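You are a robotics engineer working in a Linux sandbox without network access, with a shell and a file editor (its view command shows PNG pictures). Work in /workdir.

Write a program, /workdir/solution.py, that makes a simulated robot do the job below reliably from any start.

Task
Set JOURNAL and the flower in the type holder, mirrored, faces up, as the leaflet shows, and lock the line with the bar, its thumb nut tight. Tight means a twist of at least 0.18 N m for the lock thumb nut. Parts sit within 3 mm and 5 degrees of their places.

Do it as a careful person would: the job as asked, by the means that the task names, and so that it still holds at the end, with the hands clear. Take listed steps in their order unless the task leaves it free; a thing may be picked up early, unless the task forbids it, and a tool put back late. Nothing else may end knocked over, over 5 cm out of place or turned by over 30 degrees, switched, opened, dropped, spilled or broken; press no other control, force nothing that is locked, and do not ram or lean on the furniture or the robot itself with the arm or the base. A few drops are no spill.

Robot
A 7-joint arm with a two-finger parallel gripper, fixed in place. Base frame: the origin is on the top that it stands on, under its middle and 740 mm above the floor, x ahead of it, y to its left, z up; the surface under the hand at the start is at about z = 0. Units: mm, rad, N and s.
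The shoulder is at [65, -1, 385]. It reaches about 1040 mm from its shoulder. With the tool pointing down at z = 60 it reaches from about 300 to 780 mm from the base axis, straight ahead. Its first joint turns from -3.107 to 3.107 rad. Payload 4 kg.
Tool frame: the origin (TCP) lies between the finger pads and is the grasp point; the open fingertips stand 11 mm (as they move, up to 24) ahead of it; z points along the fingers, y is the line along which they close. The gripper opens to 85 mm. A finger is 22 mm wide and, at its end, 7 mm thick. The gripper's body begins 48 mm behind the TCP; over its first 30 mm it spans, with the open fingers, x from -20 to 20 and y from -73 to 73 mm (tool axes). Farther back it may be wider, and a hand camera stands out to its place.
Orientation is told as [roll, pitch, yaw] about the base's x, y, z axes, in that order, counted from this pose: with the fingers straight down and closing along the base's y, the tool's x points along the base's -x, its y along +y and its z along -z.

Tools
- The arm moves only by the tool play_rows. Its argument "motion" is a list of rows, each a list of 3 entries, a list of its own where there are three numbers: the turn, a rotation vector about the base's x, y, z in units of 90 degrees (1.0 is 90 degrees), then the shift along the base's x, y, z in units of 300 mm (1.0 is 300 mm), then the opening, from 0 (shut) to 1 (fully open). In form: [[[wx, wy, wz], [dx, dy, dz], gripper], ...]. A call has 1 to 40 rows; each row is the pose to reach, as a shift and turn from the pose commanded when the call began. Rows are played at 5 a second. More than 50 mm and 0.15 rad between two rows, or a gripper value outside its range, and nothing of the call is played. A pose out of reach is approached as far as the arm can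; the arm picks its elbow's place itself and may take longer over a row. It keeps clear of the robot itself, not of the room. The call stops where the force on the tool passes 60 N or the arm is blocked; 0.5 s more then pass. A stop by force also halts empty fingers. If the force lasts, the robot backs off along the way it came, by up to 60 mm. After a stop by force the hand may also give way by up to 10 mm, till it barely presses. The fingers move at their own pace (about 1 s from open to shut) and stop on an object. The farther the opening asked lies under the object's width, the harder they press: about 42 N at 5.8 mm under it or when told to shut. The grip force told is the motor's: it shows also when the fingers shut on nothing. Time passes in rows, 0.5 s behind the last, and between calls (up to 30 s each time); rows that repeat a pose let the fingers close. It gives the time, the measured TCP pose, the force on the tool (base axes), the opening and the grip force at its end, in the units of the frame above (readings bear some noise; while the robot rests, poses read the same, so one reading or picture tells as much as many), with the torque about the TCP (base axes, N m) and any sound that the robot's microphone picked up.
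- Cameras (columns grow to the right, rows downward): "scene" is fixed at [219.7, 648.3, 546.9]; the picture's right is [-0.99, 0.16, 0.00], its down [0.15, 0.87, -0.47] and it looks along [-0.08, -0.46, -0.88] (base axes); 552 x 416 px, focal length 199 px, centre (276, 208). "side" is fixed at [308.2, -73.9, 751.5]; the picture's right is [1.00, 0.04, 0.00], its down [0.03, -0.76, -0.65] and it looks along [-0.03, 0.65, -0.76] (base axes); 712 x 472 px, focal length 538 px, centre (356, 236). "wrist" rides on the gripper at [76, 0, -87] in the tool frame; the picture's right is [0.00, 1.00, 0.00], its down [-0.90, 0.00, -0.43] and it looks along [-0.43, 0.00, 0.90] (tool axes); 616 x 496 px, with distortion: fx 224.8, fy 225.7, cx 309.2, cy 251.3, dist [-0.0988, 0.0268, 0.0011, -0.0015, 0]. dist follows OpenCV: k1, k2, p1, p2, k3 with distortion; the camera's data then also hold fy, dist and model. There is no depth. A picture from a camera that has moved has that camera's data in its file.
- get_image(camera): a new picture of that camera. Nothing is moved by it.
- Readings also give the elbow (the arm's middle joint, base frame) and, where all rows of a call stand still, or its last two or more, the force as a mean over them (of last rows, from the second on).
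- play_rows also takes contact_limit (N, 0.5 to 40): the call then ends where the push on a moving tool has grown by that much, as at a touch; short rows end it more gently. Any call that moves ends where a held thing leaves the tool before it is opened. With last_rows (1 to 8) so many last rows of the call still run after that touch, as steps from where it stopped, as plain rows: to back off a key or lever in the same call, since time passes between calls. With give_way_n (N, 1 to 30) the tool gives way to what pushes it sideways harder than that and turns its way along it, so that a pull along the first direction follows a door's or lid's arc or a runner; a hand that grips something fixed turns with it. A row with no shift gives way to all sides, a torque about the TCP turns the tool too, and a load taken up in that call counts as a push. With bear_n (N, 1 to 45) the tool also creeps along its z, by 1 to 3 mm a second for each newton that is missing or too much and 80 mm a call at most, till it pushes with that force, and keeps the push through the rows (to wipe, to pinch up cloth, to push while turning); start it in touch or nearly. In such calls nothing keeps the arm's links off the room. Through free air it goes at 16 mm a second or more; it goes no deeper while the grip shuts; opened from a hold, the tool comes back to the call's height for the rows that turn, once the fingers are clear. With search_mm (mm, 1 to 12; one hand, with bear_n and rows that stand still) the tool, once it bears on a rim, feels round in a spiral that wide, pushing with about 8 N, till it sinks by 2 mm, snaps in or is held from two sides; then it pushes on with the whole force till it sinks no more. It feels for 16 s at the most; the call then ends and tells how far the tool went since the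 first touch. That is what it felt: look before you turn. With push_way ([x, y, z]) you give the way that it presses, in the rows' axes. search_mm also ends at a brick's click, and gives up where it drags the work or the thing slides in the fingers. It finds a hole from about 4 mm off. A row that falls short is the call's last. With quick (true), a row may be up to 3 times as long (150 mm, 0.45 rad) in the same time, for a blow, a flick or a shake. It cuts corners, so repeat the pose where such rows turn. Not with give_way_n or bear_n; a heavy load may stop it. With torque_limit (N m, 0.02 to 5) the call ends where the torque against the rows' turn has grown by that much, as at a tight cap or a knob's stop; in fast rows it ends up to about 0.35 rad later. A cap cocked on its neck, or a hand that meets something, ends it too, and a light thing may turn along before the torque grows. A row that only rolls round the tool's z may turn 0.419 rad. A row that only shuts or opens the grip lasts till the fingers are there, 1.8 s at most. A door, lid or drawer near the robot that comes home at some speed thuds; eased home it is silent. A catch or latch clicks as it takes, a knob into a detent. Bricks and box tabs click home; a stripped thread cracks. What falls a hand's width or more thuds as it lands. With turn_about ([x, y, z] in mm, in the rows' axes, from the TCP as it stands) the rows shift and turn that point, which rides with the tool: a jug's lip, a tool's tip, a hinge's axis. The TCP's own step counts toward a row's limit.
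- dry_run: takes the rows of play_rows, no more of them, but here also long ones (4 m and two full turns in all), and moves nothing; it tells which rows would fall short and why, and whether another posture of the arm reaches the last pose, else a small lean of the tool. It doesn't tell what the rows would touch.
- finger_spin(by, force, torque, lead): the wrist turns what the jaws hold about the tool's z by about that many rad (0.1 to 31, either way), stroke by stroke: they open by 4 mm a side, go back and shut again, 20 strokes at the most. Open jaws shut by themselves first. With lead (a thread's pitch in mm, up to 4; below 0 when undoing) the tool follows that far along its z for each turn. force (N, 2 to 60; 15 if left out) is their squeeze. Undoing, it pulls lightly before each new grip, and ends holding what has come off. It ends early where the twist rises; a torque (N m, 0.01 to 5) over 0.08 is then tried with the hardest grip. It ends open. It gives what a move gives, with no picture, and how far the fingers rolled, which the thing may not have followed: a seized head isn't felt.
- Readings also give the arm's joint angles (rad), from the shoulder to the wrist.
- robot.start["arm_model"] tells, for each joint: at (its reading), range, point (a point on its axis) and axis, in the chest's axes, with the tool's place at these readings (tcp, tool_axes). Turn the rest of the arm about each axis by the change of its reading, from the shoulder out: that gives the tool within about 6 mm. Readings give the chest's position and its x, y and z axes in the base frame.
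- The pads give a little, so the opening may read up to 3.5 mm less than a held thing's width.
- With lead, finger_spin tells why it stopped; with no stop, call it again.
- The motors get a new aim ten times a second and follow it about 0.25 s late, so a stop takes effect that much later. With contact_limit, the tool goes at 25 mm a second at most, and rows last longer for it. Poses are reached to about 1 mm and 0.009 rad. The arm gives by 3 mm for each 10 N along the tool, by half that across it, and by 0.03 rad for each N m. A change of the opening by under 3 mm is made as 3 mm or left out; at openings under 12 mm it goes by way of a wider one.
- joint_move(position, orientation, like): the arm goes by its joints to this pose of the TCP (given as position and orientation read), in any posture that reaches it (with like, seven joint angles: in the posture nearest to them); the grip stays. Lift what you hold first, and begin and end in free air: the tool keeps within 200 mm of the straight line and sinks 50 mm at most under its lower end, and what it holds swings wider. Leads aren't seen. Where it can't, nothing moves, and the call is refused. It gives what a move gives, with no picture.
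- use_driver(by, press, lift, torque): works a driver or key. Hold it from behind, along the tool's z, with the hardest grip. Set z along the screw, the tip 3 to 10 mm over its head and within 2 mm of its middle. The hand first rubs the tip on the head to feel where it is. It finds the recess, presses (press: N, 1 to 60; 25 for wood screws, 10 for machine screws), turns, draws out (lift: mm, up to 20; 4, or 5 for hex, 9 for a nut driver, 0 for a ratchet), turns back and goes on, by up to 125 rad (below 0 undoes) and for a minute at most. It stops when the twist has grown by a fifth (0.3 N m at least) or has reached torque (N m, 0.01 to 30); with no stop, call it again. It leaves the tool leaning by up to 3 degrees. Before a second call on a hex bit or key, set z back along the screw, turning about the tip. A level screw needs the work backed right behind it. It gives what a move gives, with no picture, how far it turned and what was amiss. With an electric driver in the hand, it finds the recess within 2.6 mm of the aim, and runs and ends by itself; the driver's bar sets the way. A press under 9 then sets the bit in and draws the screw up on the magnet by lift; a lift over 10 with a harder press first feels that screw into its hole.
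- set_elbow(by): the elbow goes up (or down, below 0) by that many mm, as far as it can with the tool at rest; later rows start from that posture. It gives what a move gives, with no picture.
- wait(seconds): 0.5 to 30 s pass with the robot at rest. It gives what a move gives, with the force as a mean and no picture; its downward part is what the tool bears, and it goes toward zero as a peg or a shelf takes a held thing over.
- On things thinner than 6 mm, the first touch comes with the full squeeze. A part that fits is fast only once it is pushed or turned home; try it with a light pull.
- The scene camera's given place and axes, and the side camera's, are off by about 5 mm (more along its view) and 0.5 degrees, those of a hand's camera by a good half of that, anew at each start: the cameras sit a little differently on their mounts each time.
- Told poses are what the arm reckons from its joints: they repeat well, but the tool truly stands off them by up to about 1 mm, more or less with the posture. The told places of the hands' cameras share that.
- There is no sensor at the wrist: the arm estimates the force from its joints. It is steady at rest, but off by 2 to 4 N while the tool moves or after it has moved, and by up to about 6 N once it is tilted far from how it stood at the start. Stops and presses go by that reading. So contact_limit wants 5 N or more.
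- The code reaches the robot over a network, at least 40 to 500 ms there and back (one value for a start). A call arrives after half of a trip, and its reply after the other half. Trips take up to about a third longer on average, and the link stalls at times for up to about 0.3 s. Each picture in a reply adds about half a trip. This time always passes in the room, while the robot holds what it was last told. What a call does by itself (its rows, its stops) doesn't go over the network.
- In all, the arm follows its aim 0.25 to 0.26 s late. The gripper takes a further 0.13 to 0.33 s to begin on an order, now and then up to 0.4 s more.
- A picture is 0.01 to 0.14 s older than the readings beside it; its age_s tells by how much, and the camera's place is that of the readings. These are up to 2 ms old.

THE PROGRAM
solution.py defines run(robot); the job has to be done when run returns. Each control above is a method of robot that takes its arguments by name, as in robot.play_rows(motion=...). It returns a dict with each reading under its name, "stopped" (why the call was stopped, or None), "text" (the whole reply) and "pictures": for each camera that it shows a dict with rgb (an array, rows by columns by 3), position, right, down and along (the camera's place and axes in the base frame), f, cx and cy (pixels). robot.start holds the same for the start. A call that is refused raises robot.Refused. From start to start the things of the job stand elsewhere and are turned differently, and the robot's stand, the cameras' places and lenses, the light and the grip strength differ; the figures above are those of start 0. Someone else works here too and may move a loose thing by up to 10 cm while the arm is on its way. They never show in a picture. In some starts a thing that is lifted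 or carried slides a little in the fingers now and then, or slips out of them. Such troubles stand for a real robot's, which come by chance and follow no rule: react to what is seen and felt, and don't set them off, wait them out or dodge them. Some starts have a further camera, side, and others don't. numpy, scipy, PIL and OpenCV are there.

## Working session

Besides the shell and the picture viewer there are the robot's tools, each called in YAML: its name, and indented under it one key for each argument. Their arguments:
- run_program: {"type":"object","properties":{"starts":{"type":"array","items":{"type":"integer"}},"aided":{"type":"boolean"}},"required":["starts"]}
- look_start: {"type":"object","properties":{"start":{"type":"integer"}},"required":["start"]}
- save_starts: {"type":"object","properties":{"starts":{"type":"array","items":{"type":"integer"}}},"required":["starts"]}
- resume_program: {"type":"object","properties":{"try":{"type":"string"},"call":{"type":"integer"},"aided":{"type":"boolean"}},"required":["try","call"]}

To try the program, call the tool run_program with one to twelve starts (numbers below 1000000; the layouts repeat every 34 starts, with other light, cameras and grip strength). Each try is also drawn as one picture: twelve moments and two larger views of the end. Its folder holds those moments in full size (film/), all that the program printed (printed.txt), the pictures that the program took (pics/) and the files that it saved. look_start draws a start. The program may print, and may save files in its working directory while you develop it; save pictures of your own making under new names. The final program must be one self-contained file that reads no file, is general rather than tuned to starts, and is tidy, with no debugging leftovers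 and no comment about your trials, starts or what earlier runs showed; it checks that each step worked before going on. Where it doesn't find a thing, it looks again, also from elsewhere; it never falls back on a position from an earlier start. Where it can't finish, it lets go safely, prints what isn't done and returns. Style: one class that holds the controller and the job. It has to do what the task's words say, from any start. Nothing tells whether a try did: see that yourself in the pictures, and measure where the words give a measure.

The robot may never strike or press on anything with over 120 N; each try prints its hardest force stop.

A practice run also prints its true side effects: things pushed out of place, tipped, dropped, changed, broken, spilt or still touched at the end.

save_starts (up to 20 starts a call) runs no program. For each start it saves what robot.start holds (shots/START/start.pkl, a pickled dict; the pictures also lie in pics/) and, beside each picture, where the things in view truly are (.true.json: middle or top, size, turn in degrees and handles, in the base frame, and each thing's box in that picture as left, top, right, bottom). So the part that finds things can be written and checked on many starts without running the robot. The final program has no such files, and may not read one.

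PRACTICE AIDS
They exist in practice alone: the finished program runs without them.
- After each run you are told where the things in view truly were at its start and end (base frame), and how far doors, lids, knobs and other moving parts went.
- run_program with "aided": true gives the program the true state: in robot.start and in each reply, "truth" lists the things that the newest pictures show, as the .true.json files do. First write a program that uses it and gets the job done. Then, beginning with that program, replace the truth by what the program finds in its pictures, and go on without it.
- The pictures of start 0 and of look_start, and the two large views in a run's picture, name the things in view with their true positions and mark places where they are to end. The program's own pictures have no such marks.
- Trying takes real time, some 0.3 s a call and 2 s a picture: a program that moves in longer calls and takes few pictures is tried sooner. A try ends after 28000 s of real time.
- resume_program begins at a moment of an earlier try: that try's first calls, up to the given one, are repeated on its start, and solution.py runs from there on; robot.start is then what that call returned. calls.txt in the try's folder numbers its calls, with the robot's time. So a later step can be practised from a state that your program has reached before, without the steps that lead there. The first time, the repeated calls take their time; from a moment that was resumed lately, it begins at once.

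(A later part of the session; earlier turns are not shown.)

```bash
cd /workdir && sed -n 420,820p core.py
```

```text
    return (np.median(top) - table[1]) / SHAPES[name].blobs[0][1][1] > (0.2 if "nut" in name else 0.55)


def holder_edges():
    """Points, outward normals and the sign of the change in brightness: the top's outline, the label, the screws."""
    points, normals, signs = [], [], []
    for (x0, x1), (y0, y1), z, sign in (((-119.55, 119.55), (-34.6, 34.6), 27.5, 1), ((26, 100.3), (-31.2, -18.9), 28.1, -1)):
        corners = np.array([[x0, y0, z], [x1, y0, z], [x1, y1, z], [x0, y1, z]])
        for a, b in zip(corners, np.roll(corners, -1, 0)):
            length = np.linalg.norm(b - a)
            count = int(1.3 * np.sqrt(length))
            points.append(a + np.outer(np.linspace(3, length - 3, count), (b - a) / length))
            normals.append(np.tile(np.cross(b - a, (0, 0, 1)) / length, (count, 1)))
            signs += [sign] * count
    for x, y, z in box((-107.05, 107.05), (-25, 25), (29.2,)):
        points.append(ring(3.76, z, x, y, 12))
        normals.append(ring(1, 0, count=12))
        signs += [0] * 12
    return np.vstack(points), np.vstack(normals), np.array(signs)


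def find_edges(view, camera, points, normals, signs, reach):
    """For each point the strongest edge within reach pixels along its normal: pixel, direction, whether there is one."""
    pixels = project(view, points, camera)
    along = project(view, points + 0.1 * np.cross(normals, (0, 0, 1)), camera) - pixels
    across = along[:, ::-1] * [1, -1] / np.linalg.norm(along, axis=1, keepdims=True)
    across *= np.sign(((project(view, points + normals, camera) - pixels) * across).sum(1, keepdims=True))
    steps = np.arange(-reach - 0.5, reach + 0.51, 0.25)
    u, v = np.moveaxis(pixels[:, None] + steps[:, None] * across[:, None], -1, 0)
    image = cv2.GaussianBlur(view.rgb.astype(np.float32), (0, 0), 0.5)
    profile = np.stack([map_coordinates(image[..., k], [v, u], order=3) for k in range(3)], -1)
    change, steps = profile[:, 4:] - profile[:, :-4], steps[2:-2]
    slope = np.linalg.norm(change, axis=-1) * (change[..., 1] * signs[:, None] >= 0)
    peaks = slope[:, 1:-1] * (slope[:, 1:-1] >= slope[:, :-2]) * (slope[:, 1:-1] > slope[:, 2:])
    best = (peaks * np.exp(-(steps[1:-1] / reach) ** 2)).argmax(1)
    a, b, c = (slope[np.arange(len(points)), best + k] for k in range(3))
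    offset = steps[best + 1] + 0.125 * (a - c) / np.minimum(a - 2 * b + c, -1e-6)
    return pixels + offset[:, None] * across, across, clear_of_hand(view, pixels) & (peaks.max(1) > 12)


def fit_holder(views, holder):
    """Fits the holder's pose and the error of the camera's mount to the holder's edges in views from above."""
    points, normals, signs = holder_edges()
    spread = np.r_[20, 20, 0.5, 0.1, [5] * 3, [0.008] * 3, ([0.4] * 3 + [0.001] * 3) * len(views)]

    def unpack(x):
        x = x * spread
        mount = pose(x[4:7], x[7:10])
        return holder @ upright(x[:3], x[3]), mount, [v.told @ mount @ pose(e[:3], e[3:]) for v, e in zip(views, x[10:].reshape(-1, 6))]

    def misses(x):
        frame, _, cameras = unpack(x)
        return np.concatenate([((project(v, apply(frame, points[ok]), camera) - pixels[ok]) * across[ok]).sum(1)
                               for v, camera, (pixels, across, ok) in zip(views, cameras, edges)])

    def residuals(x):
        r = misses(x) / (0.15 * reach)
        return np.r_[np.sign(r) * np.sqrt(2 * np.log1p(r * r / 2)), x]

    x = np.zeros(len(spread))
    for reach in (18, 9, 4, 2.5, 1.5):
        frame, _, cameras = unpack(x)
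        edges = [find_edges(v, camera, apply(frame, points), normals @ frame[:3, :3].T, signs, reach) for v, camera in zip(views, cameras)]
        for _, _, ok in edges:
            ok &= (signs > 0) | (reach < 5)
        x = least_squares(residuals, x, max_nfev=10).x
    frame, mount, _ = unpack(x)
    return frame, mount, (abs(misses(x)) < 0.6).sum() / (len(views) * len(points))


class Failure(Exception):
    """The job cannot go on."""


class Slip(Exception):
    """The part has left the fingers."""


class Blocked(Exception):
    """The held part could not be taken where it was meant to go."""


class Typesetter:
    def __init__(self, robot):
        self.robot = robot
        self.reading = robot.start
        self.tool = self.measured()
        self.grip = 1.0
        self.mount_error = np.eye(4)
        self.mount = np.eye(4)
        self.pictures = 0
        self.holder = self.case = self.held = None
        self.places = {}  # where each part was last seen
        self.homes = {}  # where each type was first seen
        self.done = set()  # the parts seen in their seats
        self.lost = None  # near where something has to be looked for
        self.dismissed = []  # places where a closer look found nothing to take
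        self.doubted = []  # places where a close look did not show the part that was expected
        self.failed = []  # poses of the tool at which a grasp has failed
        self.line_checked = True
        self.toppled = False  # whether a type has been stood up again: an O may then stand crosswise
        self.tries = Counter()  # how often each part has been handled
        self.bare = np.zeros((2 * MAP_REACH // MAP_STEP + 1,) * 2, bool)
        self.seen = self.bare.copy()

    # ------------------------------------------------------------ moving and looking

    def measured(self):
        turn = Rotation.from_euler("xyz", self.reading["orientation"]).as_rotvec()
        return pose(self.reading["position"], turn) @ pose(turn=(0, np.pi, 0))

    def rows(self, poses, grip):
        return [[list(turn_of(p @ inv(self.tool)) / (np.pi / 2)), list((p - self.tool)[:3, 3] / 300), grip] for p in poses]

    def path(self, goals, step):
        """Poses from the tool through the goals; the hand turns the way that keeps the last joint off its ends."""
        poses, start, joint = [], self.tool, self.reading["joint angles"][6]
        for goal in goals:
            swing = wrist_twist(goal) - joint - wrap(wrist_twist(start) - joint)
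            spin = swing + wrap(yaw_of(goal) - yaw_of(start) - swing)
            unspun = goal.copy()
            unspun[:3, :3] = (upright((0, 0, 0), -spin) @ goal)[:3, :3]
            angle = np.hypot(spin, np.linalg.norm(turn_of(unspun @ inv(start))))
            count = int(max(distance(goal, start) / step, angle / 0.135)) + 1
            for share in np.arange(1, count + 1) / count:
                p = blend(start, unspun, share)
                p[:3, :3] = (upright((0, 0, 0), share * spin) @ p)[:3, :3]
                poses.append(p)
            start, joint = goal, wrist_twist(goal)
        return poses

    def play(self, poses, **options):
        """One call of rows; tells whether it ran to its end."""
        self.reading = self.robot.play_rows(motion=self.rows(poses, self.grip), **options)
        stopped = self.reading["stopped"] or "out of reach" in self.reading["text"]
        self.tool = self.measured() if stopped else poses[-1]
        if self.held is not None and self.reading["opening"] < self.span - 5:
            raise Slip
        return not stopped

    def move(self, *goals, step=45, grip=None, **options):
        """Moves through the goals and tells whether the tool got there."""
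        self.grip = self.grip if grip is None else grip
        poses = self.path(goals, step) + [goals[-1]]
        return all(self.play(poses[first:first + 40], **options) for first in range(0, len(poses), 40))

    def go(self, *goals, **options):
        """A move through free air; where the arm would meet its own stand, the hand steps away or the elbow swings aside."""
        for attempt in range(4):
            if self.move(*goals, **options) or distance(self.tool, goals[-1]) < 2:
                self.tool = blend(self.tool, self.measured(), 0.25)
                return True
            if "robot's body" not in self.reading["text"]:
                break
            goals = goals[int(np.argmin([distance(g, self.tool) for g in goals])):]
            if attempt % 2:
                self.reading = self.robot.set_elbow(by=-30)
                self.tool = self.measured()
            else:
                corners = apply(ROBOT_PLATE[0], block(*ROBOT_PLATE[1]))[:, :2]
                away = self.tool[:2, 3] - np.clip(self.tool[:2, 3], corners.min(0), corners.max(0))
                aside = shift(*30 * away / max(np.linalg.norm(away), 1))
                goals = [aside @ g for g in (self.tool, *goals[:-1])] + [goals[-1]]
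        return False

    def travel(self, goal, **options):
        """Takes the empty hand to a pose, over whatever stands on the way."""
        lift = 0
        if self.holder is not None:
            needed, load = self.headroom(None, 280), hand_points(85 * self.grip)
            lift = max(needed(tool, load) for tool in self.path([goal], 10))
        while lift > 0 and not all(255 < stretch(p) < 728 and p[2, 3] < 300 for p in (raised(self.tool, lift), raised(goal, lift))):
            lift -= 10
        return self.go(*[raised(self.tool, lift), raised(goal, lift)] * int(lift > 0), goal, **options)

    def unwind(self, beyond=1.2):
        """Takes the arm back to its usual posture, elbow up, where leaning or work near the base has twisted it out of that."""
        def twisted():
            return abs(wrap(self.reading["joint angles"][6] - wrist_twist(self.tool))) > beyond

        side = bearing(self.holder[:3, 3])
        at = apply(upright(SHOULDER * [1, 1, 0], side), (340, 0, 320))
        if twisted():
            self.travel(hand(at, side + wrist_twist(self.tool)))
        if twisted() and self.tool[2, 3] > 300:
            with suppress(self.robot.Refused):
                self.reading = self.robot.joint_move(position=list(at), orientation=[0, 0, wrap(side + np.pi)], like=[side, 0, 0, 2, 0, 1, 0])
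                self.tool = self.measured()

    def feel(self, goal, step=3):
        """A slow move that ends at a touch; tells whether there was one."""
        return not self.move(goal, step=step, contact_limit=6.5)

        self.move(self.tool, grip=min(opening / 85, 1))

    def reachable(self, *goals):
        poses = self.path(goals, 60)
        return "every row is in reach" in self.robot.dry_run(motion=self.rows(poses[::-(len(poses) // 40 + 1)][::-1], self.grip))["text"]

    def look(self, between_fingers=False):
        picture = self.robot.get_image(camera="wrist")["pictures"]["wrist"]
        axes = Rotation.from_matrix(np.array([picture[k] for k in ("right", "down", "along")]).T)
        told = pose(picture["position"], axes.as_rotvec())
        self.pictures += 1
        self.mount = blend(self.mount, inv(self.measured()) @ told, 1 / self.pictures)
        return Record(rgb=picture["rgb"], tint=np.log(picture["rgb"].astype(np.float32) + 12) @ TINT, told=told,
                      camera=told @ self.mount_error, tool=told @ inv(self.mount), last_row=400 if between_fingers else 272, dist=picture["dist"],
                      focal=np.array([picture["f"], picture["fy"]]), centre=np.array([picture["cx"], picture["cy"]]))

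    def over(self, point, height, yaw=None, ahead=76):
        """A pose at that height with the point in front of the fingers, leaning as far as the arm's reach needs."""
        yaw = bearing(point) if yaw is None else yaw
        for lean in sorted(np.arange(-0.7, 0.71, 0.05), key=abs):
            tool = hand(point, yaw, lean) @ shift(-ahead, 0, -height)
            if 275 < stretch(tool) < 715:
                return tool
        return hand(point, yaw) @ shift(-ahead, 0, -height)

    # ------------------------------------------------------------ the holder

    def locate_holder(self):
        """Looks round from close to the base, clear of the walls, then measures the holder and the camera's mount."""
        side = bearing(self.tool[:3, 3])
        joint = self.reading["joint angles"][6]
        self.travel(upright(self.tool[:3, 3], -np.sign(joint)) @ pose(turn=turn_of(self.tool)))
        for swing, yaw in ((0, 0), (0, 0.9), (0, -0.9), (-0.5, -0.9), (0.5, 0.9), (-1.0, -0.9), (1.0, 0.9)):
            at = apply(upright(SHOULDER * [1, 1, 0], side + swing), (340, 0, 320))
            self.travel(hand(at, side + swing + yaw, 0.2))
            found = spot_holder(self.look())
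            if found.score > 0.72 and self.measure_holder(found.pose):
                return
        raise Failure("the type holder was not found")

    def measure_holder(self, holder):
        yaw = yaw_of(holder)
        yaw += np.pi * (abs(wrap(yaw - bearing(holder[:3, 3]))) > 1.7)
        twist = wrap(yaw - bearing(holder[:3, 3]))
        self.travel(hand(holder[:3, 3], yaw) @ shift(-50, 0, -300))
        overview = self.look()
        found = spot_holder(overview)
        if found.score < 0.75 or distance(found.pose, holder) > 40:
            return False
        holder, views = match(overview, HOLDER, found.pose, 6, 1.2, degrees(-2, 2, 0.5))[0].pose, []
        for turn, back, height in ((0, 55, 190), (1.5, 76, 140), (1.5, 76, 110), (-1.5, 76, 110)):
            turn = np.clip(turn, -2.2 - twist, 2.2 - twist)
            self.travel(hand(apply(holder, (0, -8, 0)), yaw + turn) @ shift(-back, 0, -height))
            views.append(self.look())
        holder, mount_error, agreement = fit_holder(views, holder)
        if agreement < 0.7:
            return False
        self.holder, self.mount_error, self.work_yaw = holder, mount_error, yaw
        overview.camera = overview.told @ mount_error
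        beside = flatten(overview, overview.tint, holder, (160, 80), 5)[0]
        self.table = np.median(beside[np.r_[:5, -5:0]], (0, 1))
        self.map_table(overview)
        for name, turns in (("bar", degrees(0, 170, 10)), ("nut", [0])):
            found = match(overview, SHAPES[name], shift(*overview.camera[:2, 3]), 420, 2, turns)[0]
            if found.score > 0.82 and self.in_the_open(found.pose):
                self.note(name, found.pose)
        return True

    # ------------------------------------------------------------ what lies where

    def in_channel(self, place, within=5):
        return all(abs((inv(self.holder) @ place)[:2, 3]) < (94, within))

    def level(self, place):
        """The height of what a thing at that place stands on."""
        if all(abs((inv(self.holder) @ place)[:2, 3]) < (119.5, 34.6)):
            return self.holder[2, 3] + (FLOOR if self.in_channel(place, 14) else 28)
        return 5 * (self.case is not None and all(abs((inv(self.case) @ place)[:2, 3]) < (100, 82.5)))

    def note(self, name, place):
        """Keeps a part's place; a type that looks the same when turned is taken to stand as it did, or as its neighbours do."""
        (x, y, z), yaw, level = place[:3, 3], yaw_of(place), self.level(place)
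        if name in SYMMETRY:
            others = [self.places[n] for n in SPARES if n in self.places and not self.in_channel(place)]
            like = self.places.get(name, (others + [self.holder])[0])
            yaw += SYMMETRY[name] * np.round(wrap(yaw_of(like) - yaw) / SYMMETRY[name])
        self.places[name] = upright((x, y, z if z > level + 6 else level), yaw)

    def lose(self, name):
        self.lost = self.places.pop(name)
        self.done.discard(name)

    def seat(self, name):
        return self.homes[name] if name in SPARES else self.holder @ SEATS[name]

    def seated(self, name, slack=1.0):
        """Whether a type is seen in its seat; the oftener it has been slid home, the more the doubt is on the picture."""
        off, slack = inv(self.seat(name)) @ self.places[name], max(slack, min(0.3 + 0.4 * self.tries[name], 1.9))
        if name in SPARES:
            return np.linalg.norm(off[:3, 3]) < 25 and abs(yaw_of(off)) < 0.35
        return np.linalg.norm(off[:3, 3]) < 1.2 * slack and abs(yaw_of(off)) < 0.07 * slack

    def map_table(self, view):
        """Notes where a view shows bare table; a low one, which may look under things, only adds what is new."""
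        flat, seen = flatten(view, cv2.GaussianBlur(view.tint, (0, 0), 1.5), np.eye(4), (MAP_REACH,) * 2, MAP_STEP)
        bare = binary_opening(seen & (abs(flat - self.table)[..., :2].max(-1) < 0.035), np.ones((5, 5)))
        self.bare |= bare & (~self.seen | (view.camera[2, 3] > 330))
        self.seen |= seen

    def look_for_case(self):
        for turn in (0, 0.9, -0.9, 2, -2):
            centre = self.holder @ upright((0, 0, 0), turn) @ shift(250)
            toward = wrap(yaw_of(centre) - self.work_yaw)
            if abs(toward) < 1.5:
                self.travel(hand(apply(centre, (-150, 0, 290)), yaw_of(centre), 0.3))
            else:
                self.travel(hand(apply(centre, (-150, 0, 290)), yaw_of(centre) + np.pi))
            view = self.look()
            self.map_table(view)
            found = match(view, CASE, centre @ shift(z=-centre[2, 3]), 250, 5, degrees(0, 175, 5))[0]
            if found.score > 0.64:
                if self.case is not None and distance(self.case, found.pose) > 20:
                    self.homes.clear()
                self.case = refine([view], CASE, found.pose, (5, 5, 0, 0, 0, 0.1), 2).pose
                return

    def footing(self, view, spot):
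        """Where something stands that was seen as if it stood on the table at a spot."""
        higher = blend(spot, view.camera, 33 / view.camera[2, 3])
        spot = higher if self.level(higher) > 5 else spot
        return shift(*spot[:2, 3], self.level(spot))

    def in_the_open(self, spot):
        """Whether a spot is clear of large unknown things."""
        column, row = self.cells(spot[None, :2, 3])[0]
        return self.unknown_heights()[row, column] < 65

    def note_types(self, view, near, reach):
        """Notes the types that stand round a point and forgets those that have gone."""
        spots = brass_spots(self.without(view, self.done & set(LINE)), near, reach, self.table)
        types = read_types(view, filter(self.in_the_open, (self.footing(view, spot) for spot in spots)))
        for name in sorted(set(TYPES) - self.done | set(SPARES), key=lambda n: n in SYMMETRY):
            if name in types:
                self.note(name, types[name])
                self.homes.setdefault(name, self.places[name])
            elif name in self.places and distance(self.places[name], near) < reach - 10:
                if clear_of_hand(view, project(view, apply(self.places[name], block(20, 20, 23)))).all():
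                    del self.places[name]
        self.done -= set(SPARES)
        self.done |= {name for name in SPARES if name in self.places and self.seated(name)}

    def without(self, view, names=None):
        """A view with these parts painted out, or else the standing types and all that is set."""
        tint = view.tint.copy()
        for name in set(self.done.union(TYPES) if names is None else names) & set(self.places):
            outline = project(view, apply(self.places[name], block(*SHAPES[name].size, 2)))
            cv2.fillConvexPoly(tint, cv2.convexHull(np.round(outline).astype(np.int32)), self.table.tolist())
        return Record(**dict(vars(view), tint=tint))

    def suspects(self, view, names, near):
        """Matches of these shapes in a view, each with the spot where the thing would stand, the likeliest first."""
        view, found = self.without(view), []
        for name in names:
            for f in match(view, SHAPES[name], shift(*near[:2, 3]), 260, 1.5, [0] if name == "nut" else degrees(0, 165, 15), 3):
                f.name, f.spot = name, self.footing(view, f.pose)
                if f.score > 0.6 and stands_out(view, name, f.pose, self.table) and self.in_the_open(f.spot):
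                    found.append(f)
        return sorted(found, key=lambda f: -f.score)

    def view_from(self, tools, berth=90):
        """A view from the easiest of these poses that is within reach and gives unknown things so wide a berth."""
        needed, load = self.headroom(None, 280, berth), hand_points(85 * self.grip)
        for tool in sorted(tools, key=strain):
            if strain(tool) < 3 and needed(tool, load) <= 0 and self.reachable(tool) and self.travel(tool):
                return self.look()

    def inspect(self, names, spot):
        """Looks at a spot from above and from both ends of what lies there, and notes which of these shapes it is, if any."""
        tools = [self.over(spot[:3, 3], 105, bearing(spot[:3, 3]) + turn) for turn in degrees(-120, 120, 30)]
        above = self.view_from(tools) or self.view_from(tools, 0)
        if above is None:
            return False
        if names[0] in FALLEN:
            self.note_types(above, spot, 30)
            if any(distance(self.places[name], spot) < 14 for name in TYPES if name in self.places):
                return True
        plain = self.without(above)
        guesses = {name: match(plain, SHAPES[name], spot, 30, 1, [0] if name == "nut" else degrees(0, 170, 10))[0] for name in names}
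        best = max(guesses.values(), key=lambda guess: guess.score)
        views, point = [above], (*best.pose[:2, 3], self.level(best.pose))
        for end in (1, -1) if best.score > 0.6 else ():
            views.append(self.view_from(self.over(point, 95, yaw_of(best.pose) + side * np.pi / 2, 60) @ shift(0, 135 * side * end) for side in (1, -1)))
        views = [view for view in views if view is not None]
        options, plain = [], [self.without(view) for view in views]
        for (name, guess), lift, turn in product(guesses.items(), (0, 14, 28) if point[2] > 5 else (0,), (0,) if names[0] in FALLEN else (0, np.pi)):
            near = upright((*guess.pose[:2, 3], point[2] + lift), yaw_of(guess.pose) + turn)
            options.append((refine(plain, SHAPES[name], near, (4, 4, 6 * (len(views) > 1), 0, 0, 0.3), 0.8), name))
        found, name = max(options, key=lambda option: option[0].score)
        if max(found.score, (found.score + best.score) / 2) < 0.66 or not -8 < found.pose[2, 3] < (70 if point[2] > 5 else 25):
            return False
        on_side = name in FALLEN and FALLEN[name].on_side
        self.note(name, face_to_front(views, SHAPES[name], found.pose, self.table) if on_side else found.pose)
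        return True

    def lookouts(self, name, lost):
        """Points round which a part may lie, the likeliest first, and the side to look from."""
        if lost is not None:
```

```bash
cd /workdir && sed -n 820,1222p core.py
```

```text
        if lost is not None:
            yield lost, 0
        if name in TYPES:
            self.look_for_case()
            if self.case is not None:
                yield from ((self.case, 0), (self.case, -1.2))
        inward = upright(SHOULDER, bearing(self.holder[:3, 3])) @ shift(300)
        points = [self.holder, inward, self.holder @ shift(-150, -130), self.holder @ shift(130, -130), lost]
        points += [(self.holder if lost is None else lost) @ shift(x, y) for x, y, _ in ring(190, 0, count=6)]
        for turn in (0, 1.2, -1.2):
            yield from ((point, turn) for point in points + [self.case] if point is not None)
            self.dismissed.clear()

    def search(self, name):
        """Looks for a part until it is seen standing, or something is seen that has fallen over."""
        kind, lost, self.lost = "type" if name in TYPES else name, self.lost, None
        names = [name] * (kind != "type") + [key for key in FALLEN if key[0] == kind]
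        for count, (place, turn) in enumerate(self.lookouts(name, lost)):
            near = shift(*place[:2, 3])
            view = self.view_from([self.over(near[:3, 3], 180, bearing(near[:3, 3]) + turn, 35)])
            if view is None:
                continue
            self.map_table(view)
            if kind == "type":
                self.note_types(view, near, 150)
            for found in self.suspects(view, names[:2], near):
                wanted = name not in self.places or kind == "type" and any(n not in self.places for n in TYPES)
                if wanted and not close_to(found.spot, self.dismissed):
                    if not self.inspect(names, found.spot):
                        self.dismissed.append(found.spot)
                    if self.fallen():
                        return
                if found.name == name and name not in self.places and found.score > 0.8 and not close_to(found.spot, self.doubted):
                    self.note(name, found.pose)
            if name in self.places and (count > 0 or lost is None or all(n in self.places for n in self.homes)):
                return
        raise Failure(f"the {name} was not found")

    def fallen(self):
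        return next((name for name in self.places if name in FALLEN), None)

    def sight(self, name):
        """Measures a part that should lie just below the hand; tells whether it does."""
        view, near = self.look(between_fingers=True), self.places[name]
        shape = (FACES if name in TYPES and self.in_channel(near) else SHAPES)[name]
        found = match(view, shape, near, 14, 0.7, [0] if name == "nut" else degrees(-24, 24, 8))[0]
        ways = [found.pose @ upright((0, 0, 0), turn) for turn in ((0, np.pi) if name == "bar" else (0,))]
        found = max((refine([view], shape, way, (3, 3, 0, 0, 0, 0.3 * (name != "nut"))) for way in ways), key=lambda f: f.score)
        if name in TYPES:
            found.score = max(found.score, refine([view], FACES[name], found.pose, (1, 1, 0, 0, 0, 0.1)).score - 0.1)
        if found.score < 0.72:
            return False
        self.note(name, found.pose)
        return True

    def check_line(self):
        """Looks over the types that are set; those that seem out of place will be looked at closely."""
        self.line_checked = True
        if "bar" in self.done or not self.done & set(LINE):
            return
        self.travel(self.over(apply(self.holder, (35, 0, FLOOR)), 110, self.work_yaw, 45))
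        view = self.look()
        for name in self.done & set(LINE):
            found = refine([view], FACES[name], self.places[name], (3, 3, 0, 0, 0, 0.2))
            self.note(name, found.pose)
            if found.score < 0.65 or not self.seated(name, 1.7):
                self.done.discard(name)

    # ------------------------------------------------------------ planning

    def obstacles(self, but):
        """Boxes (frame of the foot, size) round all that is known to stand on the table."""
        boxes = [ROBOT_PLATE] + [(self.holder @ shift(x, y), size) for x, y, size in HOLDER_BOXES]
        boxes += [(self.case @ shift(x, y), size) for x, y, size in CASE_BOXES if self.case is not None]
        return boxes + [(place, SHAPES[name].size) for name, place in self.places.items() if name != but]

    @staticmethod
    def cells(points):
        return np.round((np.clip(points[:, :2], -MAP_REACH, MAP_REACH) + MAP_REACH) / MAP_STEP).astype(np.int32)

    def height_map(self, boxes, margin):
        heights = np.zeros(self.bare.shape, np.float32)
        for top, corners in sorted(((frame[2, 3] + size[2], apply(frame, block(*size, margin))) for frame, size in boxes), key=lambda b: b[0]):
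            cv2.fillConvexPoly(heights, cv2.convexHull(self.cells(corners)), float(top))
        return heights

    def unknown_heights(self):
        """A map of how high the things may be that are neither bare table nor known: they are taken to rise steeply."""
        unknown = binary_opening(self.seen & ~self.bare & (self.height_map(self.obstacles(None), 20) == 0), np.ones((5, 5)))
        return np.minimum(2 * MAP_STEP * (distance_transform_edt(unknown) - distance_transform_edt(~unknown) + 2), 280)

    def headroom(self, but, highest, berth=0):
        """A function that tells by how much a pose has to be raised to keep some points of the tool clear of other things."""
        unknown = maximum_filter(self.unknown_heights(), 2 * berth // MAP_STEP + 1)
        heights = np.maximum(self.height_map(self.obstacles(but), CLEARANCE), np.minimum(unknown, highest))

        def needed(tool, load):
            points = apply(tool, load)
            column, row = self.cells(points).T
            return (heights[row, column] - points[:, 2]).max() + CLEARANCE

        return needed

    def crowding(self, name):
        """A function that rates how near the hand, at a pose and some openings, comes to things other than the named part."""
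        boxes, heights = [(inv(frame), np.multiply(size, (0.5, 0.5, 1))) for frame, size in self.obstacles(name)], self.unknown_heights()

        def rate(tool, *openings):
            points = apply(tool, np.vstack([hand_points(opening) for opening in openings]))
            gaps = np.array([np.linalg.norm(np.maximum(abs(apply(frame, points)) - half, 0), axis=1).min() for frame, half in boxes])
            column, row = self.cells(points).T
            return (0.04 * np.maximum(6 - gaps, 0) ** 2 + 5 * (gaps < 0.3)).sum() + 0.04 * max(0, (heights[row, column] - points[:, 2]).max())

        return rate

    def rank(self, name, place, options, crowding):
        """The cost and the grasp for each option that is within reach with the part at that place, the easiest first."""
        ranked = []
        for grasp in options:
            tool = place @ grasp.tool
            at_seat = 0 if name == "nut" or name in FALLEN else strain(self.seat(name) @ grasp.tool)
            grasp.fits = grasp.fits and at_seat < 2
            cost = grasp.cost + strain(tool) + strain(tool @ HOVER) + (at_seat if grasp.fits else 1.5)
            if cost < 10:
                cost += sum(np.linalg.norm(turn_of(tool @ inv(other))) < 0.2 and distance(tool, other) < 20 for other in self.failed)
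                ranked.append((cost + crowding(tool, grasp.span, grasp.opening), grasp))
        return sorted(ranked, key=lambda option: option[0])

    def plan(self, name):
        """The easiest grasp that the arm can reach."""
        place = self.places[name]
        options = [grasp for _, grasp in self.rank(name, place, grasps(name), self.crowding(name))]
        if not options:
            raise Failure("a part lies out of reach")
        return next((g for g in options[:40] if self.reachable(place @ g.tool @ HOVER, place @ g.tool)), options[0])

    def free_spot(self, tipped=None):
        """A pose on bare table near the held part, in which it is tipped over, or from which it can be taken in a fitting way."""
        name, now, crowding = self.part, self.tool @ self.held, self.crowding(self.part)
        room = MAP_STEP * distance_transform_edt(self.bare & (self.height_map(self.obstacles(name), 10) == 0))
        y, x = np.indices(room.shape) * MAP_STEP - MAP_REACH
        cost = np.hypot(x - now[0, 3], y - now[1, 3]) + 8 * np.maximum(90 - room, 0) + 10 * np.maximum(abs(np.hypot(x - SHOULDER[0], y) - 450) - 80, 0)
        fitting, options = [g for g in grasps(name) if g.fits and g.cost == 0], []
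        for turn in degrees(0, 345, 15):
            spot = upright((x.flat[cost.argmin()], y.flat[cost.argmin()], 0), turn)
            if tipped is not None:
                options.append((0, spot @ tipped, []))
            else:
                options += [(later, spot, [spot @ way.tool]) for later, way in self.rank(name, spot, fitting, crowding)[:1]]
        options.sort(key=lambda option: option[0] + strain(self.put(option[1])) + crowding(self.put(option[1]), self.span + 10))
        if not options:
            raise Blocked
        return next((spot for _, spot, later in options if self.reachable(self.put(spot), *later)), options[0][1])

    # ------------------------------------------------------------ handling

    def pick(self, name, grasp):
        """Takes the part below the hand; tells whether it is held."""
        tool = self.places[name] @ grasp.tool
        if not self.feel(tool @ shift(z=-40), 20) and (not self.feel(tool, 5) or distance(self.tool, tool) < 3):
            self.set_grip(0)
            width = self.reading["opening"]
            as_seen = -3.5 < width - grasp.span < (4 if name in FALLEN else 1.5) and not grasp.rough
            if name == "O" and self.toppled and width < 16.5 and grasp.span == 17:
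                self.places[name], grasp.fits = self.places[name] @ upright((0, 0, 0), np.pi / 2), False
            if as_seen or (grasp.rough or name in FALLEN) and 8 < width < 28:
                grasp.fits &= as_seen
                self.held, self.span, self.part = inv(self.tool) @ self.places[name], width, name
                return True
            self.set_grip(grasp.opening)
        self.move(self.tool @ shift(z=-70))
        return False

    def put(self, place):
        """The pose of the tool that brings the held part to a place."""
        return place @ inv(self.held)

    def carry(self, place, above=None):
        """Takes the held part over a place, just clear of what stands on the way, then to that height above it."""
        needed, foot = self.headroom(self.part, 70), (self.tool @ self.held)[2, 3]
        load = np.vstack([hand_points(self.span), apply(self.held, block(*SHAPES[self.part].size))])
        height = max(needed(tool, load) + (tool @ self.held)[2, 3] for tool in [self.tool] + self.path([self.put(place)], 8))
        height = max(height, foot, self.places[self.part][2, 3] + CLEARANCE)
        goals = [raised(self.tool, height - foot), raised(self.put(place), height - place[2, 3])]
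        if not self.go(*goals, *[raised(self.put(place), above)] if above else (), step=25):
            raise Blocked

    def gauge(self, level=None):
        """Measures how the part sits in the fingers; level is the height of its foot, where a touch has told that."""
        view, shape, mark = self.look(between_fingers=True), IN_HAND[self.part], BAR_HOLE if self.part == "bar" else np.eye(4)
        near = view.tool @ self.held @ mark
        near[2, 3] = near[2, 3] if level is None else level
        found = refine([view], shape, match(view, shape, near, 8, 0.5, [0])[0].pose, (3, 1, 0, 0, 0, 0), 0.4)
        if found.score > 0.6:
            self.held[[0, 2], 3] = (inv(view.tool) @ found.pose @ inv(mark))[[0, 2], 3]

    def lower(self, place, beyond=3):
        """Lowers the held part at a place until it touches; gives how far above the place it stopped."""
        self.feel(raised(self.put(place), -beyond))
        height = (self.measured() @ self.held)[2, 3] - place[2, 3]
        self.move(raised(self.put(place), height + 0.2))
        return height

    def let_go(self):
        place, self.held = self.tool @ self.held, None
        self.places[self.part] = upright((*place[:2, 3], self.level(place)), yaw_of(place))
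        self.set_grip(self.span + 10)
        self.move(self.tool @ shift(z=-25), raised(self.tool @ shift(z=-25), 50))

    def put_down(self, place):
        self.carry(place, 14)
        self.lower(place, 12)
        self.let_go()

    def drop_off(self):
        """Sets the held part down on whatever lies below it."""
        now = self.tool @ self.held
        self.lower(raised(now, -now[2, 3]))
        self.let_go()
        self.lose(self.part)

    def set_type(self):
        """Stands the held type in the channel, coming from the side, and slides it up to the line as far as the fingers allow."""
        seat, off = self.seat(self.part), inv(self.holder) @ self.places[self.part]
        if not self.in_channel(self.places[self.part]) or abs(yaw_of(off)) > 0.2 or off[0, 3] < STUD or off[2, 3] > FLOOR + 3:
            self.carry(seat @ shift(-20, 60 * np.sign(off[1, 3] - 55)))
            self.carry(seat @ shift(-20))
            for side in (0, 1.5, -1.5):
                self.move(raised(self.put(seat @ shift(-20, side)), 17))
                if self.lower(seat @ shift(-20, side)) < 7:
                    break
            else:
                return False
        self.gauge(seat[2, 3])
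        out = overhang(self.part, inv(self.held))
        self.feel(raised(self.put(seat @ shift(-(out + 0.7) * (out > 0.2 and self.part != LINE[0]))), 0.4), 3)
        self.let_go()
        return True

    def onto_stud(self, place, depth, enough):
        """Lowers the held part from the place where its hole meets the tip of the stud; gives how far it sank."""
        self.carry(place, 8)
        self.gauge()
        for attempt in range(3):
            self.move(raised(self.put(place), 5))
            sunk = -self.lower(place, depth)
            if sunk < enough and attempt > 0:
                self.play([self.tool] * 3, bear_n=8, search_mm=4)
                self.tool = self.measured()
                sunk = place[2, 3] - (self.tool @ self.held)[2, 3]
            if sunk > enough:
                break
            self.gauge(place[2, 3])
        return sunk

    def set_bar(self):
        if self.onto_stud(raised(self.seat("bar"), STUD_TOP - FLOOR), 23, 14) < 14:
            return False
        self.let_go()
        self.done.add("bar")
        return True

    def set_nut(self):
        """Screws the held nut down. Its thread takes the stud a few mm in; if it slides on further, it is upside down."""
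        self.held = self.held @ upright((0, 0, 0), yaw_of(self.tool) - yaw_of(self.tool @ self.held))
        sunk = self.onto_stud(upright(apply(self.holder, (STUD, 0, STUD_TOP)), yaw_of(self.round_nut())), 12, 2)
        if sunk > 8:
            self.part, self.places[NUT_OVERTURNED] = NUT_OVERTURNED, self.places.pop("nut")
        if not 2 < sunk <= 8:
            return False
        self.held, self.places["nut"] = None, self.seat("nut")
        for _ in range(4):
            why = self.spin(1, 45)
            if "shut on nothing" in why:
                self.move(raised(self.tool, 75))
                self.lose("nut")
                return True
            if "rose to the torque" in why and self.nut_is_down():
                self.done.add("nut")
                return True
            if "no room" in why:
                self.move(raised(self.tool, 75))
                self.unwind(0)
                self.travel(raised(self.round_nut(), 75))
            else:
                self.move(self.round_nut(-1))
                self.spin(-1, 3)
            self.move(self.round_nut())
        raise Failure("the thumb nut does not go down tight")

    def round_nut(self, way=1):
        """The pose of the fingers round the nut from which the wrist has room to turn it that way."""
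        at = apply(self.holder, (STUD, 0, FLOOR + 38))
        return hand(at, bearing(at) + 1.3 * way)

    def spin(self, way, strokes):
        """Turns the nut between the fingers, a stroke at a time, until something stops it; tells what that was."""
        for _ in range(strokes):
            self.reading = self.robot.finger_spin(by=2.6 * way, force=15, torque=0.3, lead=1.25 * way)
            self.tool, why = self.measured(), self.reading["stopped"] or ""
            self.set_grip(38)
            self.move(self.round_nut(way))
            if why:
                break
        return why

    def nut_is_down(self):
        """Feels with the shut fingers for the top of the nut."""
        self.move(raised(self.round_nut(), 18))
        self.set_grip(0)
        self.feel(raised(self.round_nut(), 3))
        top = self.measured()[2, 3] - tip_reach(0) - self.seat("nut")[2, 3]
        self.move(raised(self.round_nut(), 18))
        self.set_grip(42)
        return top < SHAPES["nut"].size[2] + 2.5

    # ------------------------------------------------------------ the job

    def handle(self, name, grasp):
        """Takes the held part where it belongs, or puts it down so that it can be taken in a better way."""
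        self.tries[name] += 1
        if name in FALLEN:
            place = self.free_spot(grasp.tipped if grasp.fits else None)
            self.put_down(place)
            self.toppled = True
            self.lose(name)
            if name == NUT_OVERTURNED and grasp.fits:
                self.note(NUT_ON_RIM, upright((*apply(place, (0, 0, 6))[:2], 0), np.arctan2(-place[1, 2], -place[0, 2])))
        elif not grasp.fits:
            self.put_down(self.free_spot())
        elif name in SPARES:
            self.put_down(self.homes[name])
        elif not {"bar": self.set_bar, "nut": self.set_nut}.get(name, self.set_type)():
            self.line_checked = False
            self.put_down(self.free_spot())

    def step(self, name):
        """Looks at a part from close up and, unless it is in its seat, handles it once."""
        expected, grasp = self.places[name], self.plan(name)
        if not self.travel(expected @ grasp.tool @ HOVER, grip=grasp.opening / 85):
            self.miss(name, expected @ grasp.tool)
        elif name not in FALLEN and not self.sight(name):
            self.lose(name)
            if name in TYPES and close_to(expected, self.doubted[-2:], 15):
                self.places[ASKEW] = expected
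            self.doubted.append(expected)
        elif name in TYPES and self.seated(name):
            self.done.add(name)
            self.line_checked &= name != LINE[-1]
        elif distance(expected, self.places[name]) < 6 and abs(yaw_of(inv(expected) @ self.places[name])) < 0.2:
            if not self.pick(name, grasp):
                return self.miss(name, expected @ grasp.tool)
            self.failed.clear()
            try:
                try:
                    self.handle(name, grasp)
                except Blocked:
                    self.drop_off()
            except Slip:
                self.places[self.part], self.held, self.line_checked = self.tool @ self.held, None, False
                self.lose(self.part)

    def miss(self, name, tool):
        """Keeps a failed grasp in mind; what is missed again and again is looked for anew."""
        self.failed.append(tool)
        if name in FALLEN and len(self.failed) % 5 == 0:
            self.dismissed.append(self.places[name])
        if name in FALLEN or len(self.failed) % 3 == 0:
            self.lose(name)

    def todo(self):
        return [name for name in list(SEATS) + [n for n in SPARES if n in self.homes] if name not in self.done]

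    def work(self):
        self.locate_holder()
        for _ in range(150):
            self.unwind()
            if not self.line_checked:
                self.check_line()
            if not self.todo():
                break
            name = self.fallen() or self.todo()[0]
            if name in self.places and (self.lost is None or name in FALLEN):
                self.step(name)
            else:
                self.search(name)

    def run(self):
        try:
            self.work()
        except (Failure, self.robot.Refused) as failure:
            print(f"Stopped: {failure}.")
            with suppress(Slip):
                if self.held is not None:
                    self.drop_off()
        if self.todo():
            print(f"Not in place: {', '.join(self.todo())}.")
        self.held = None
        self.go(self.over((*self.tool[:2, 3], 220), 0, yaw_of(self.tool), 0))


def run(robot):
    Typesetter(robot).run()
```

```bash
cd /workdir && cat debug.py dev.py summ.py ed.py; ls runs | tail -5; ls runs/027* 
```

```text
# ======== debug appendix
import pickle, builtins, time, inspect, traceback
np.set_printoptions(precision=2, suppress=True, linewidth=200)
def log(*a):
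    with open("log.txt", "a") as f: builtins.print(*a, file=f)
def ps(T): return '(%.1f %.1f %.1f|%.1f t%.1f)' % (*T[:3, 3], np.degrees(yaw_of(T)), np.degrees(np.arccos(min(1, abs(T[2, 2])))))
TN = {n: 'letter %s type' % n.lower() for n in 'JOURNALDET'}; TN.update(flower='flower type', bar='lock bar', nut='lock thumb nut')
LIMIT = 900
class Spy:
    def __init__(s, r): s.r = r; s.start = r.start; s.Refused = r.Refused; s.n = 0; s.truth = {}; s.pic = 0; s.job = None
    def __getattr__(s, name):
        f = getattr(s.r, name)
        def g(**kw):
            assert s.n < LIMIT, 'limit'
            r = f(**kw); s.n += 1
            who = '<'.join([x.function for x in inspect.stack(0)[1:8] if x.function not in ('move', 'play', 'go', 'fgo', 'work', 'look', 'run', '<module>', 'w', 'dlook', '<genexpr>', 'step', 'handle', 'view_from')][:2])
            for t in r.get('truth') or []: s.truth[t['name']] = t
            if name == 'get_image':
                s.pic += 1; s.raw = r; log(s.n, 'pic', s.pic, who)
            elif name == 'dry_run':
                if 'every row is in reach' not in r['text']: log(s.n, 'dry', r['text'][:200].replace('\n', ' '))
            else:
                ex = [l[:200] for l in r['text'].split('\n') if l.split(':')[0] not in ('time_s','position','orientation','wrist_force','torque','opening','gripper_force','joint angles','elbow','chest position','chest axes',"joints allow a turn about the tool's z of",'stops so far','mean force')]
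                e = ''
                if name == 'play_rows': e = 'e' + str(np.round(np.array(r['position']) - s.job.tool[:3, 3] - 300 * np.array(kw['motion'][-1][1]), 1))
                log(s.n, '%.0fs' % r['time_s'], name if name != 'play_rows' else '', who, r['position'], e, 'F', r['wrist_force'], 'o', r['opening'], r['gripper_force'], 'j %.1f %.1f %.1f j7 %.1f' % (r['joint angles'][2], *r['joint angles'][4:]), ex or '')
            return r
        return g
_look = Typesetter.look
def dlook(self, *a, **k):
    v = _look(self, *a, **k); d = {k: x for k, x in vars(v).items() if k != 'tint'}; d['truth'] = self.robot.raw.get('truth')
    d.update(holder=self.holder, cmd=self.tool, held=None if self.held is None else self.held.copy(), places=dict(self.places), case=self.case, mount=self.mount, mount_error=self.mount_error, table=getattr(self, 'table', None), part=getattr(self, 'part', None), who=[x.function for x in inspect.stack(0)[1:3] if x.function != 'view_from'][0])
    pickle.dump(d, open('v%03d.pkl' % self.robot.pic, 'wb')); return v
Typesetter.look = dlook
_fit = fit_holder
def fit_holder(views, holder):
    r = _fit(views, holder); log('FIT', ps(r[0]), 'mount', r[1][:3, 3], turn_of(r[1]) * 1000, 'agree %.2f' % r[2]); return r
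_refine = refine
LAST = []
def refine(*a, **k):
    r = _refine(*a, **k); LAST.append(round(float(r.score), 2)); return r
def truths(self): return {t['name']: t for t in self.robot.raw.get('truth') or []}
def tpose(t): return upright(np.array(t['centre'][:2] + [t['foot_top_z'][0]]), np.radians(t['yaw']))
def tru(self, name):
    T = truths(self)
    if name in FALLEN and T and name in self.places:
        t = min((T[TN[n]] for n in TN if TN[n] in T), key=lambda t: distance(tpose(t), self.places[name]), default=None)
    else: t = T.get(TN.get(name))
    if not t: return ''
    return 'TRUE ' + (t['name'] if name in FALLEN else '') + ps(inv(self.holder) @ tpose(t)) + ' tilt %s' % t['tilt'] + (' top %s' % t['foot_top_z'][1] if t['tilt'] else '')
def gdev(s):
    t = truths(s).get(TN[s.part])
    return '' if not t else 'dev %s' % (inv(s.holder)[:3, :3] @ (s.measured() @ s.held - tpose(t))[:3, 3])
def wrapm(name, after, before=None):
    f = getattr(Typesetter, name)
    def w(self, *a, **k):
        LAST.clear()
        if before: before(self, *a)
        r = f(self, *a, **k); log('  ', name.upper(), *after(self, r, *a)); return r
    setattr(Typesetter, name, w)
def head(s, n):
    n = (s.todo() or ['-'])[0]
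    if n != getattr(s, 'cur', None): s.cur = n; log('=====', n)
def hp(s, n): return ps(inv(s.holder) @ s.places[n]) if n in s.places else None
wrapm('sight', lambda s, r, n, *a: (n, r, LAST[:], hp(s, n), tru(s, n)))
wrapm('gauge', lambda s, r, *a: (s.part, LAST[:], ps(inv(s.holder) @ s.measured() @ s.held), 'held', s.held[:3, 3], tru(s, s.part), gdev(s)))
wrapm('plan', lambda s, r, n, *a: (n, ps(r.tool), 'fits' if r.fits else 'ROUGH' if r.rough else 'STAGE'), head)
wrapm('search', lambda s, r, n: (n, hp(s, n), 'missing', [n for n in TN if n not in s.places], s.fallen()), head)
wrapm('look_for_case', lambda s, r: (s.case is not None and ps(inv(s.holder) @ s.case), LAST[:]))
wrapm('nut_is_down', lambda s, r: (r,))
wrapm('lower', lambda s, r, *a: ('%.1f' % r,))
wrapm('free_spot', lambda s, r, *a: (ps(inv(s.holder) @ r), ps(s.put(r))))
wrapm('suspects', lambda s, r, *a: ['%s %.2f' % (ps(inv(s.holder) @ p.spot), p.score) for p in r])
wrapm('inspect', lambda s, r, *a: (r, sorted(LAST)[::-1][:4], s.fallen(), s.fallen() and (hp(s, s.fallen()), tru(s, s.fallen()))))
wrapm('check_line', lambda s, r: (LAST[:], [n for n in LINE if n in s.done]))
_ftf = face_to_front
def face_to_front(views, shape, place, table):
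    out = []
    for way in (place, place @ upright((0, 0, 0), np.pi)):
        end = way @ pose((shape.size[0] / 2, 0, shape.size[2] / 2), (0, np.pi / 2, 0)); view = max(views, key=lambda v: (inv(end) @ v.camera)[2, 3])
        out.append('%.0f: %.2f' % ((inv(end) @ view.camera)[2, 3], np.percentile((flatten(view, view.tint, end, (shape.size[2] / 2 - 2, shape.size[1] / 2 - 2), 0.5)[0] - table) @ (1, 0.5, 0), 35)))
    log('   ENDS', *out); return _ftf(views, shape, place, table)
def run(robot):
    s = Spy(robot); s.job = Typesetter(s)
    try: s.job.run()
    except Exception: log(traceback.format_exc()); print('CRASH', traceback.format_exc()[-300:])
    log('END', s.job.todo(), 'cpu %.0f' % time.process_time())
_t = Typesetter.todo
Typesetter.todo = lambda self: [n for n in _t(self) if n in ('bar', 'nut')]
import sys,glob,re
for d in sorted(glob.glob(f'/workdir/runs/{sys.argv[1]}*'),key=lambda d:int(d.split('start')[1].split('_')[0])):
    try: L=open(d+'/log.txt').read()
    except Exception: continue
    out=[]
    for blk in L.split('===== ')[1:]:
        n=blk.split('\n')[0]; s=n[:3]+':'
        for l in blk.split('\n'):
            if 'set_grip<pick' in l: s+='p' if float(re.search(r' o ([-\d.]+)',l)[1])>5 and 'o 3' not in l else 'x'
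            if 'SEARCH' in l: s+='S'
            if 'INSPECT' in l: s+='i'
            if 'FREE_SPOT' in l: s+='g'
            if 'left the tool' in l or 'FAKE' in l: s+='!'
            if 'SIGHT' in l and 'False' in l: s+='?'
            if 'blocked' in l and ' dry ' not in l: s+='B'
            if 'out of reach' in l and ' dry ' not in l: s+='R'
            if 'feel<pick' in l and 'stopped' in l: s+='c'
            if 'finger_spin' in l: s+='T' if 'rose to' in l else 't'
            m=re.search(r'GAUGE.* dev \[ *([-\d.]+) +([-\d.]+) +([-\d.]+)',l)
            if m and max(abs(float(m[1])),abs(float(m[3])))>1.6: s+='(%s,%s)'%(m[1],m[3])
            m=re.search(r'LOWER ([-\d.]+)',l)
            if m and (abs(float(m[1]))>1.8 or n=='nut'): s+='[%s]'%m[1]
        k=len(re.findall(' dry ',blk)); out.append(s+('d%d'%k if k else ''))
    print(d.split('/')[-1],' '.join(out),'|',L.strip().split('\n')[-1][:60], 'CRASH' if 'Traceback' in L else '')
import sys
class Ed:
    def __init__(s,f='core.py'): s.f=f; s.s=open(f).read()
    def rep(s,a,b,n=1):
        assert s.s.count(a)>=1,('missing',a[:80])
        assert n==0 or s.s.count(a)==n,('count',s.s.count(a),a[:80])
        s.s=s.s.replace(a,b)
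    def cut(s,a,b,new):
        i=s.s.index(a); j=s.s.index(b,i+1); s.s=s.s[:i]+new+s.s[j:]
    def save(s): open(s.f,'w').write(s.s)
025_start141
026_start136
027_start130
027_start136
027_start141
runs/027_start130:
calls.txt
film
film.png
log.txt
pics
printed.txt
solution.py
v001.pkl
v002.pkl
v003.pkl
v004.pkl
v005.pkl
v006.pkl
v007.pkl
v008.pkl
v009.pkl
v010.pkl
v011.pkl
v012.pkl
v013.pkl
v014.pkl
v015.pkl
v016.pkl
v017.pkl
v018.pkl
v019.pkl
v020.pkl
v021.pkl
v022.pkl
v023.pkl

runs/027_start136:
calls.txt
film
film.png
log.txt
pics
printed.txt
solution.py
v001.pkl
v002.pkl
v003.pkl
v004.pkl
v005.pkl
v006.pkl
v007.pkl
v008.pkl
v009.pkl
v010.pkl
v011.pkl
v012.pkl

runs/027_start141:
calls.txt
film
film.png
log.txt
pics
printed.txt
solution.py
v001.pkl
v002.pkl
v003.pkl
v004.pkl
v005.pkl
v006.pkl
v007.pkl
v008.pkl
v009.pkl
v010.pkl
v011.pkl
v012.pkl
v013.pkl
v014.pkl
v015.pkl
v016.pkl
v017.pkl
v018.pkl
v019.pkl
```

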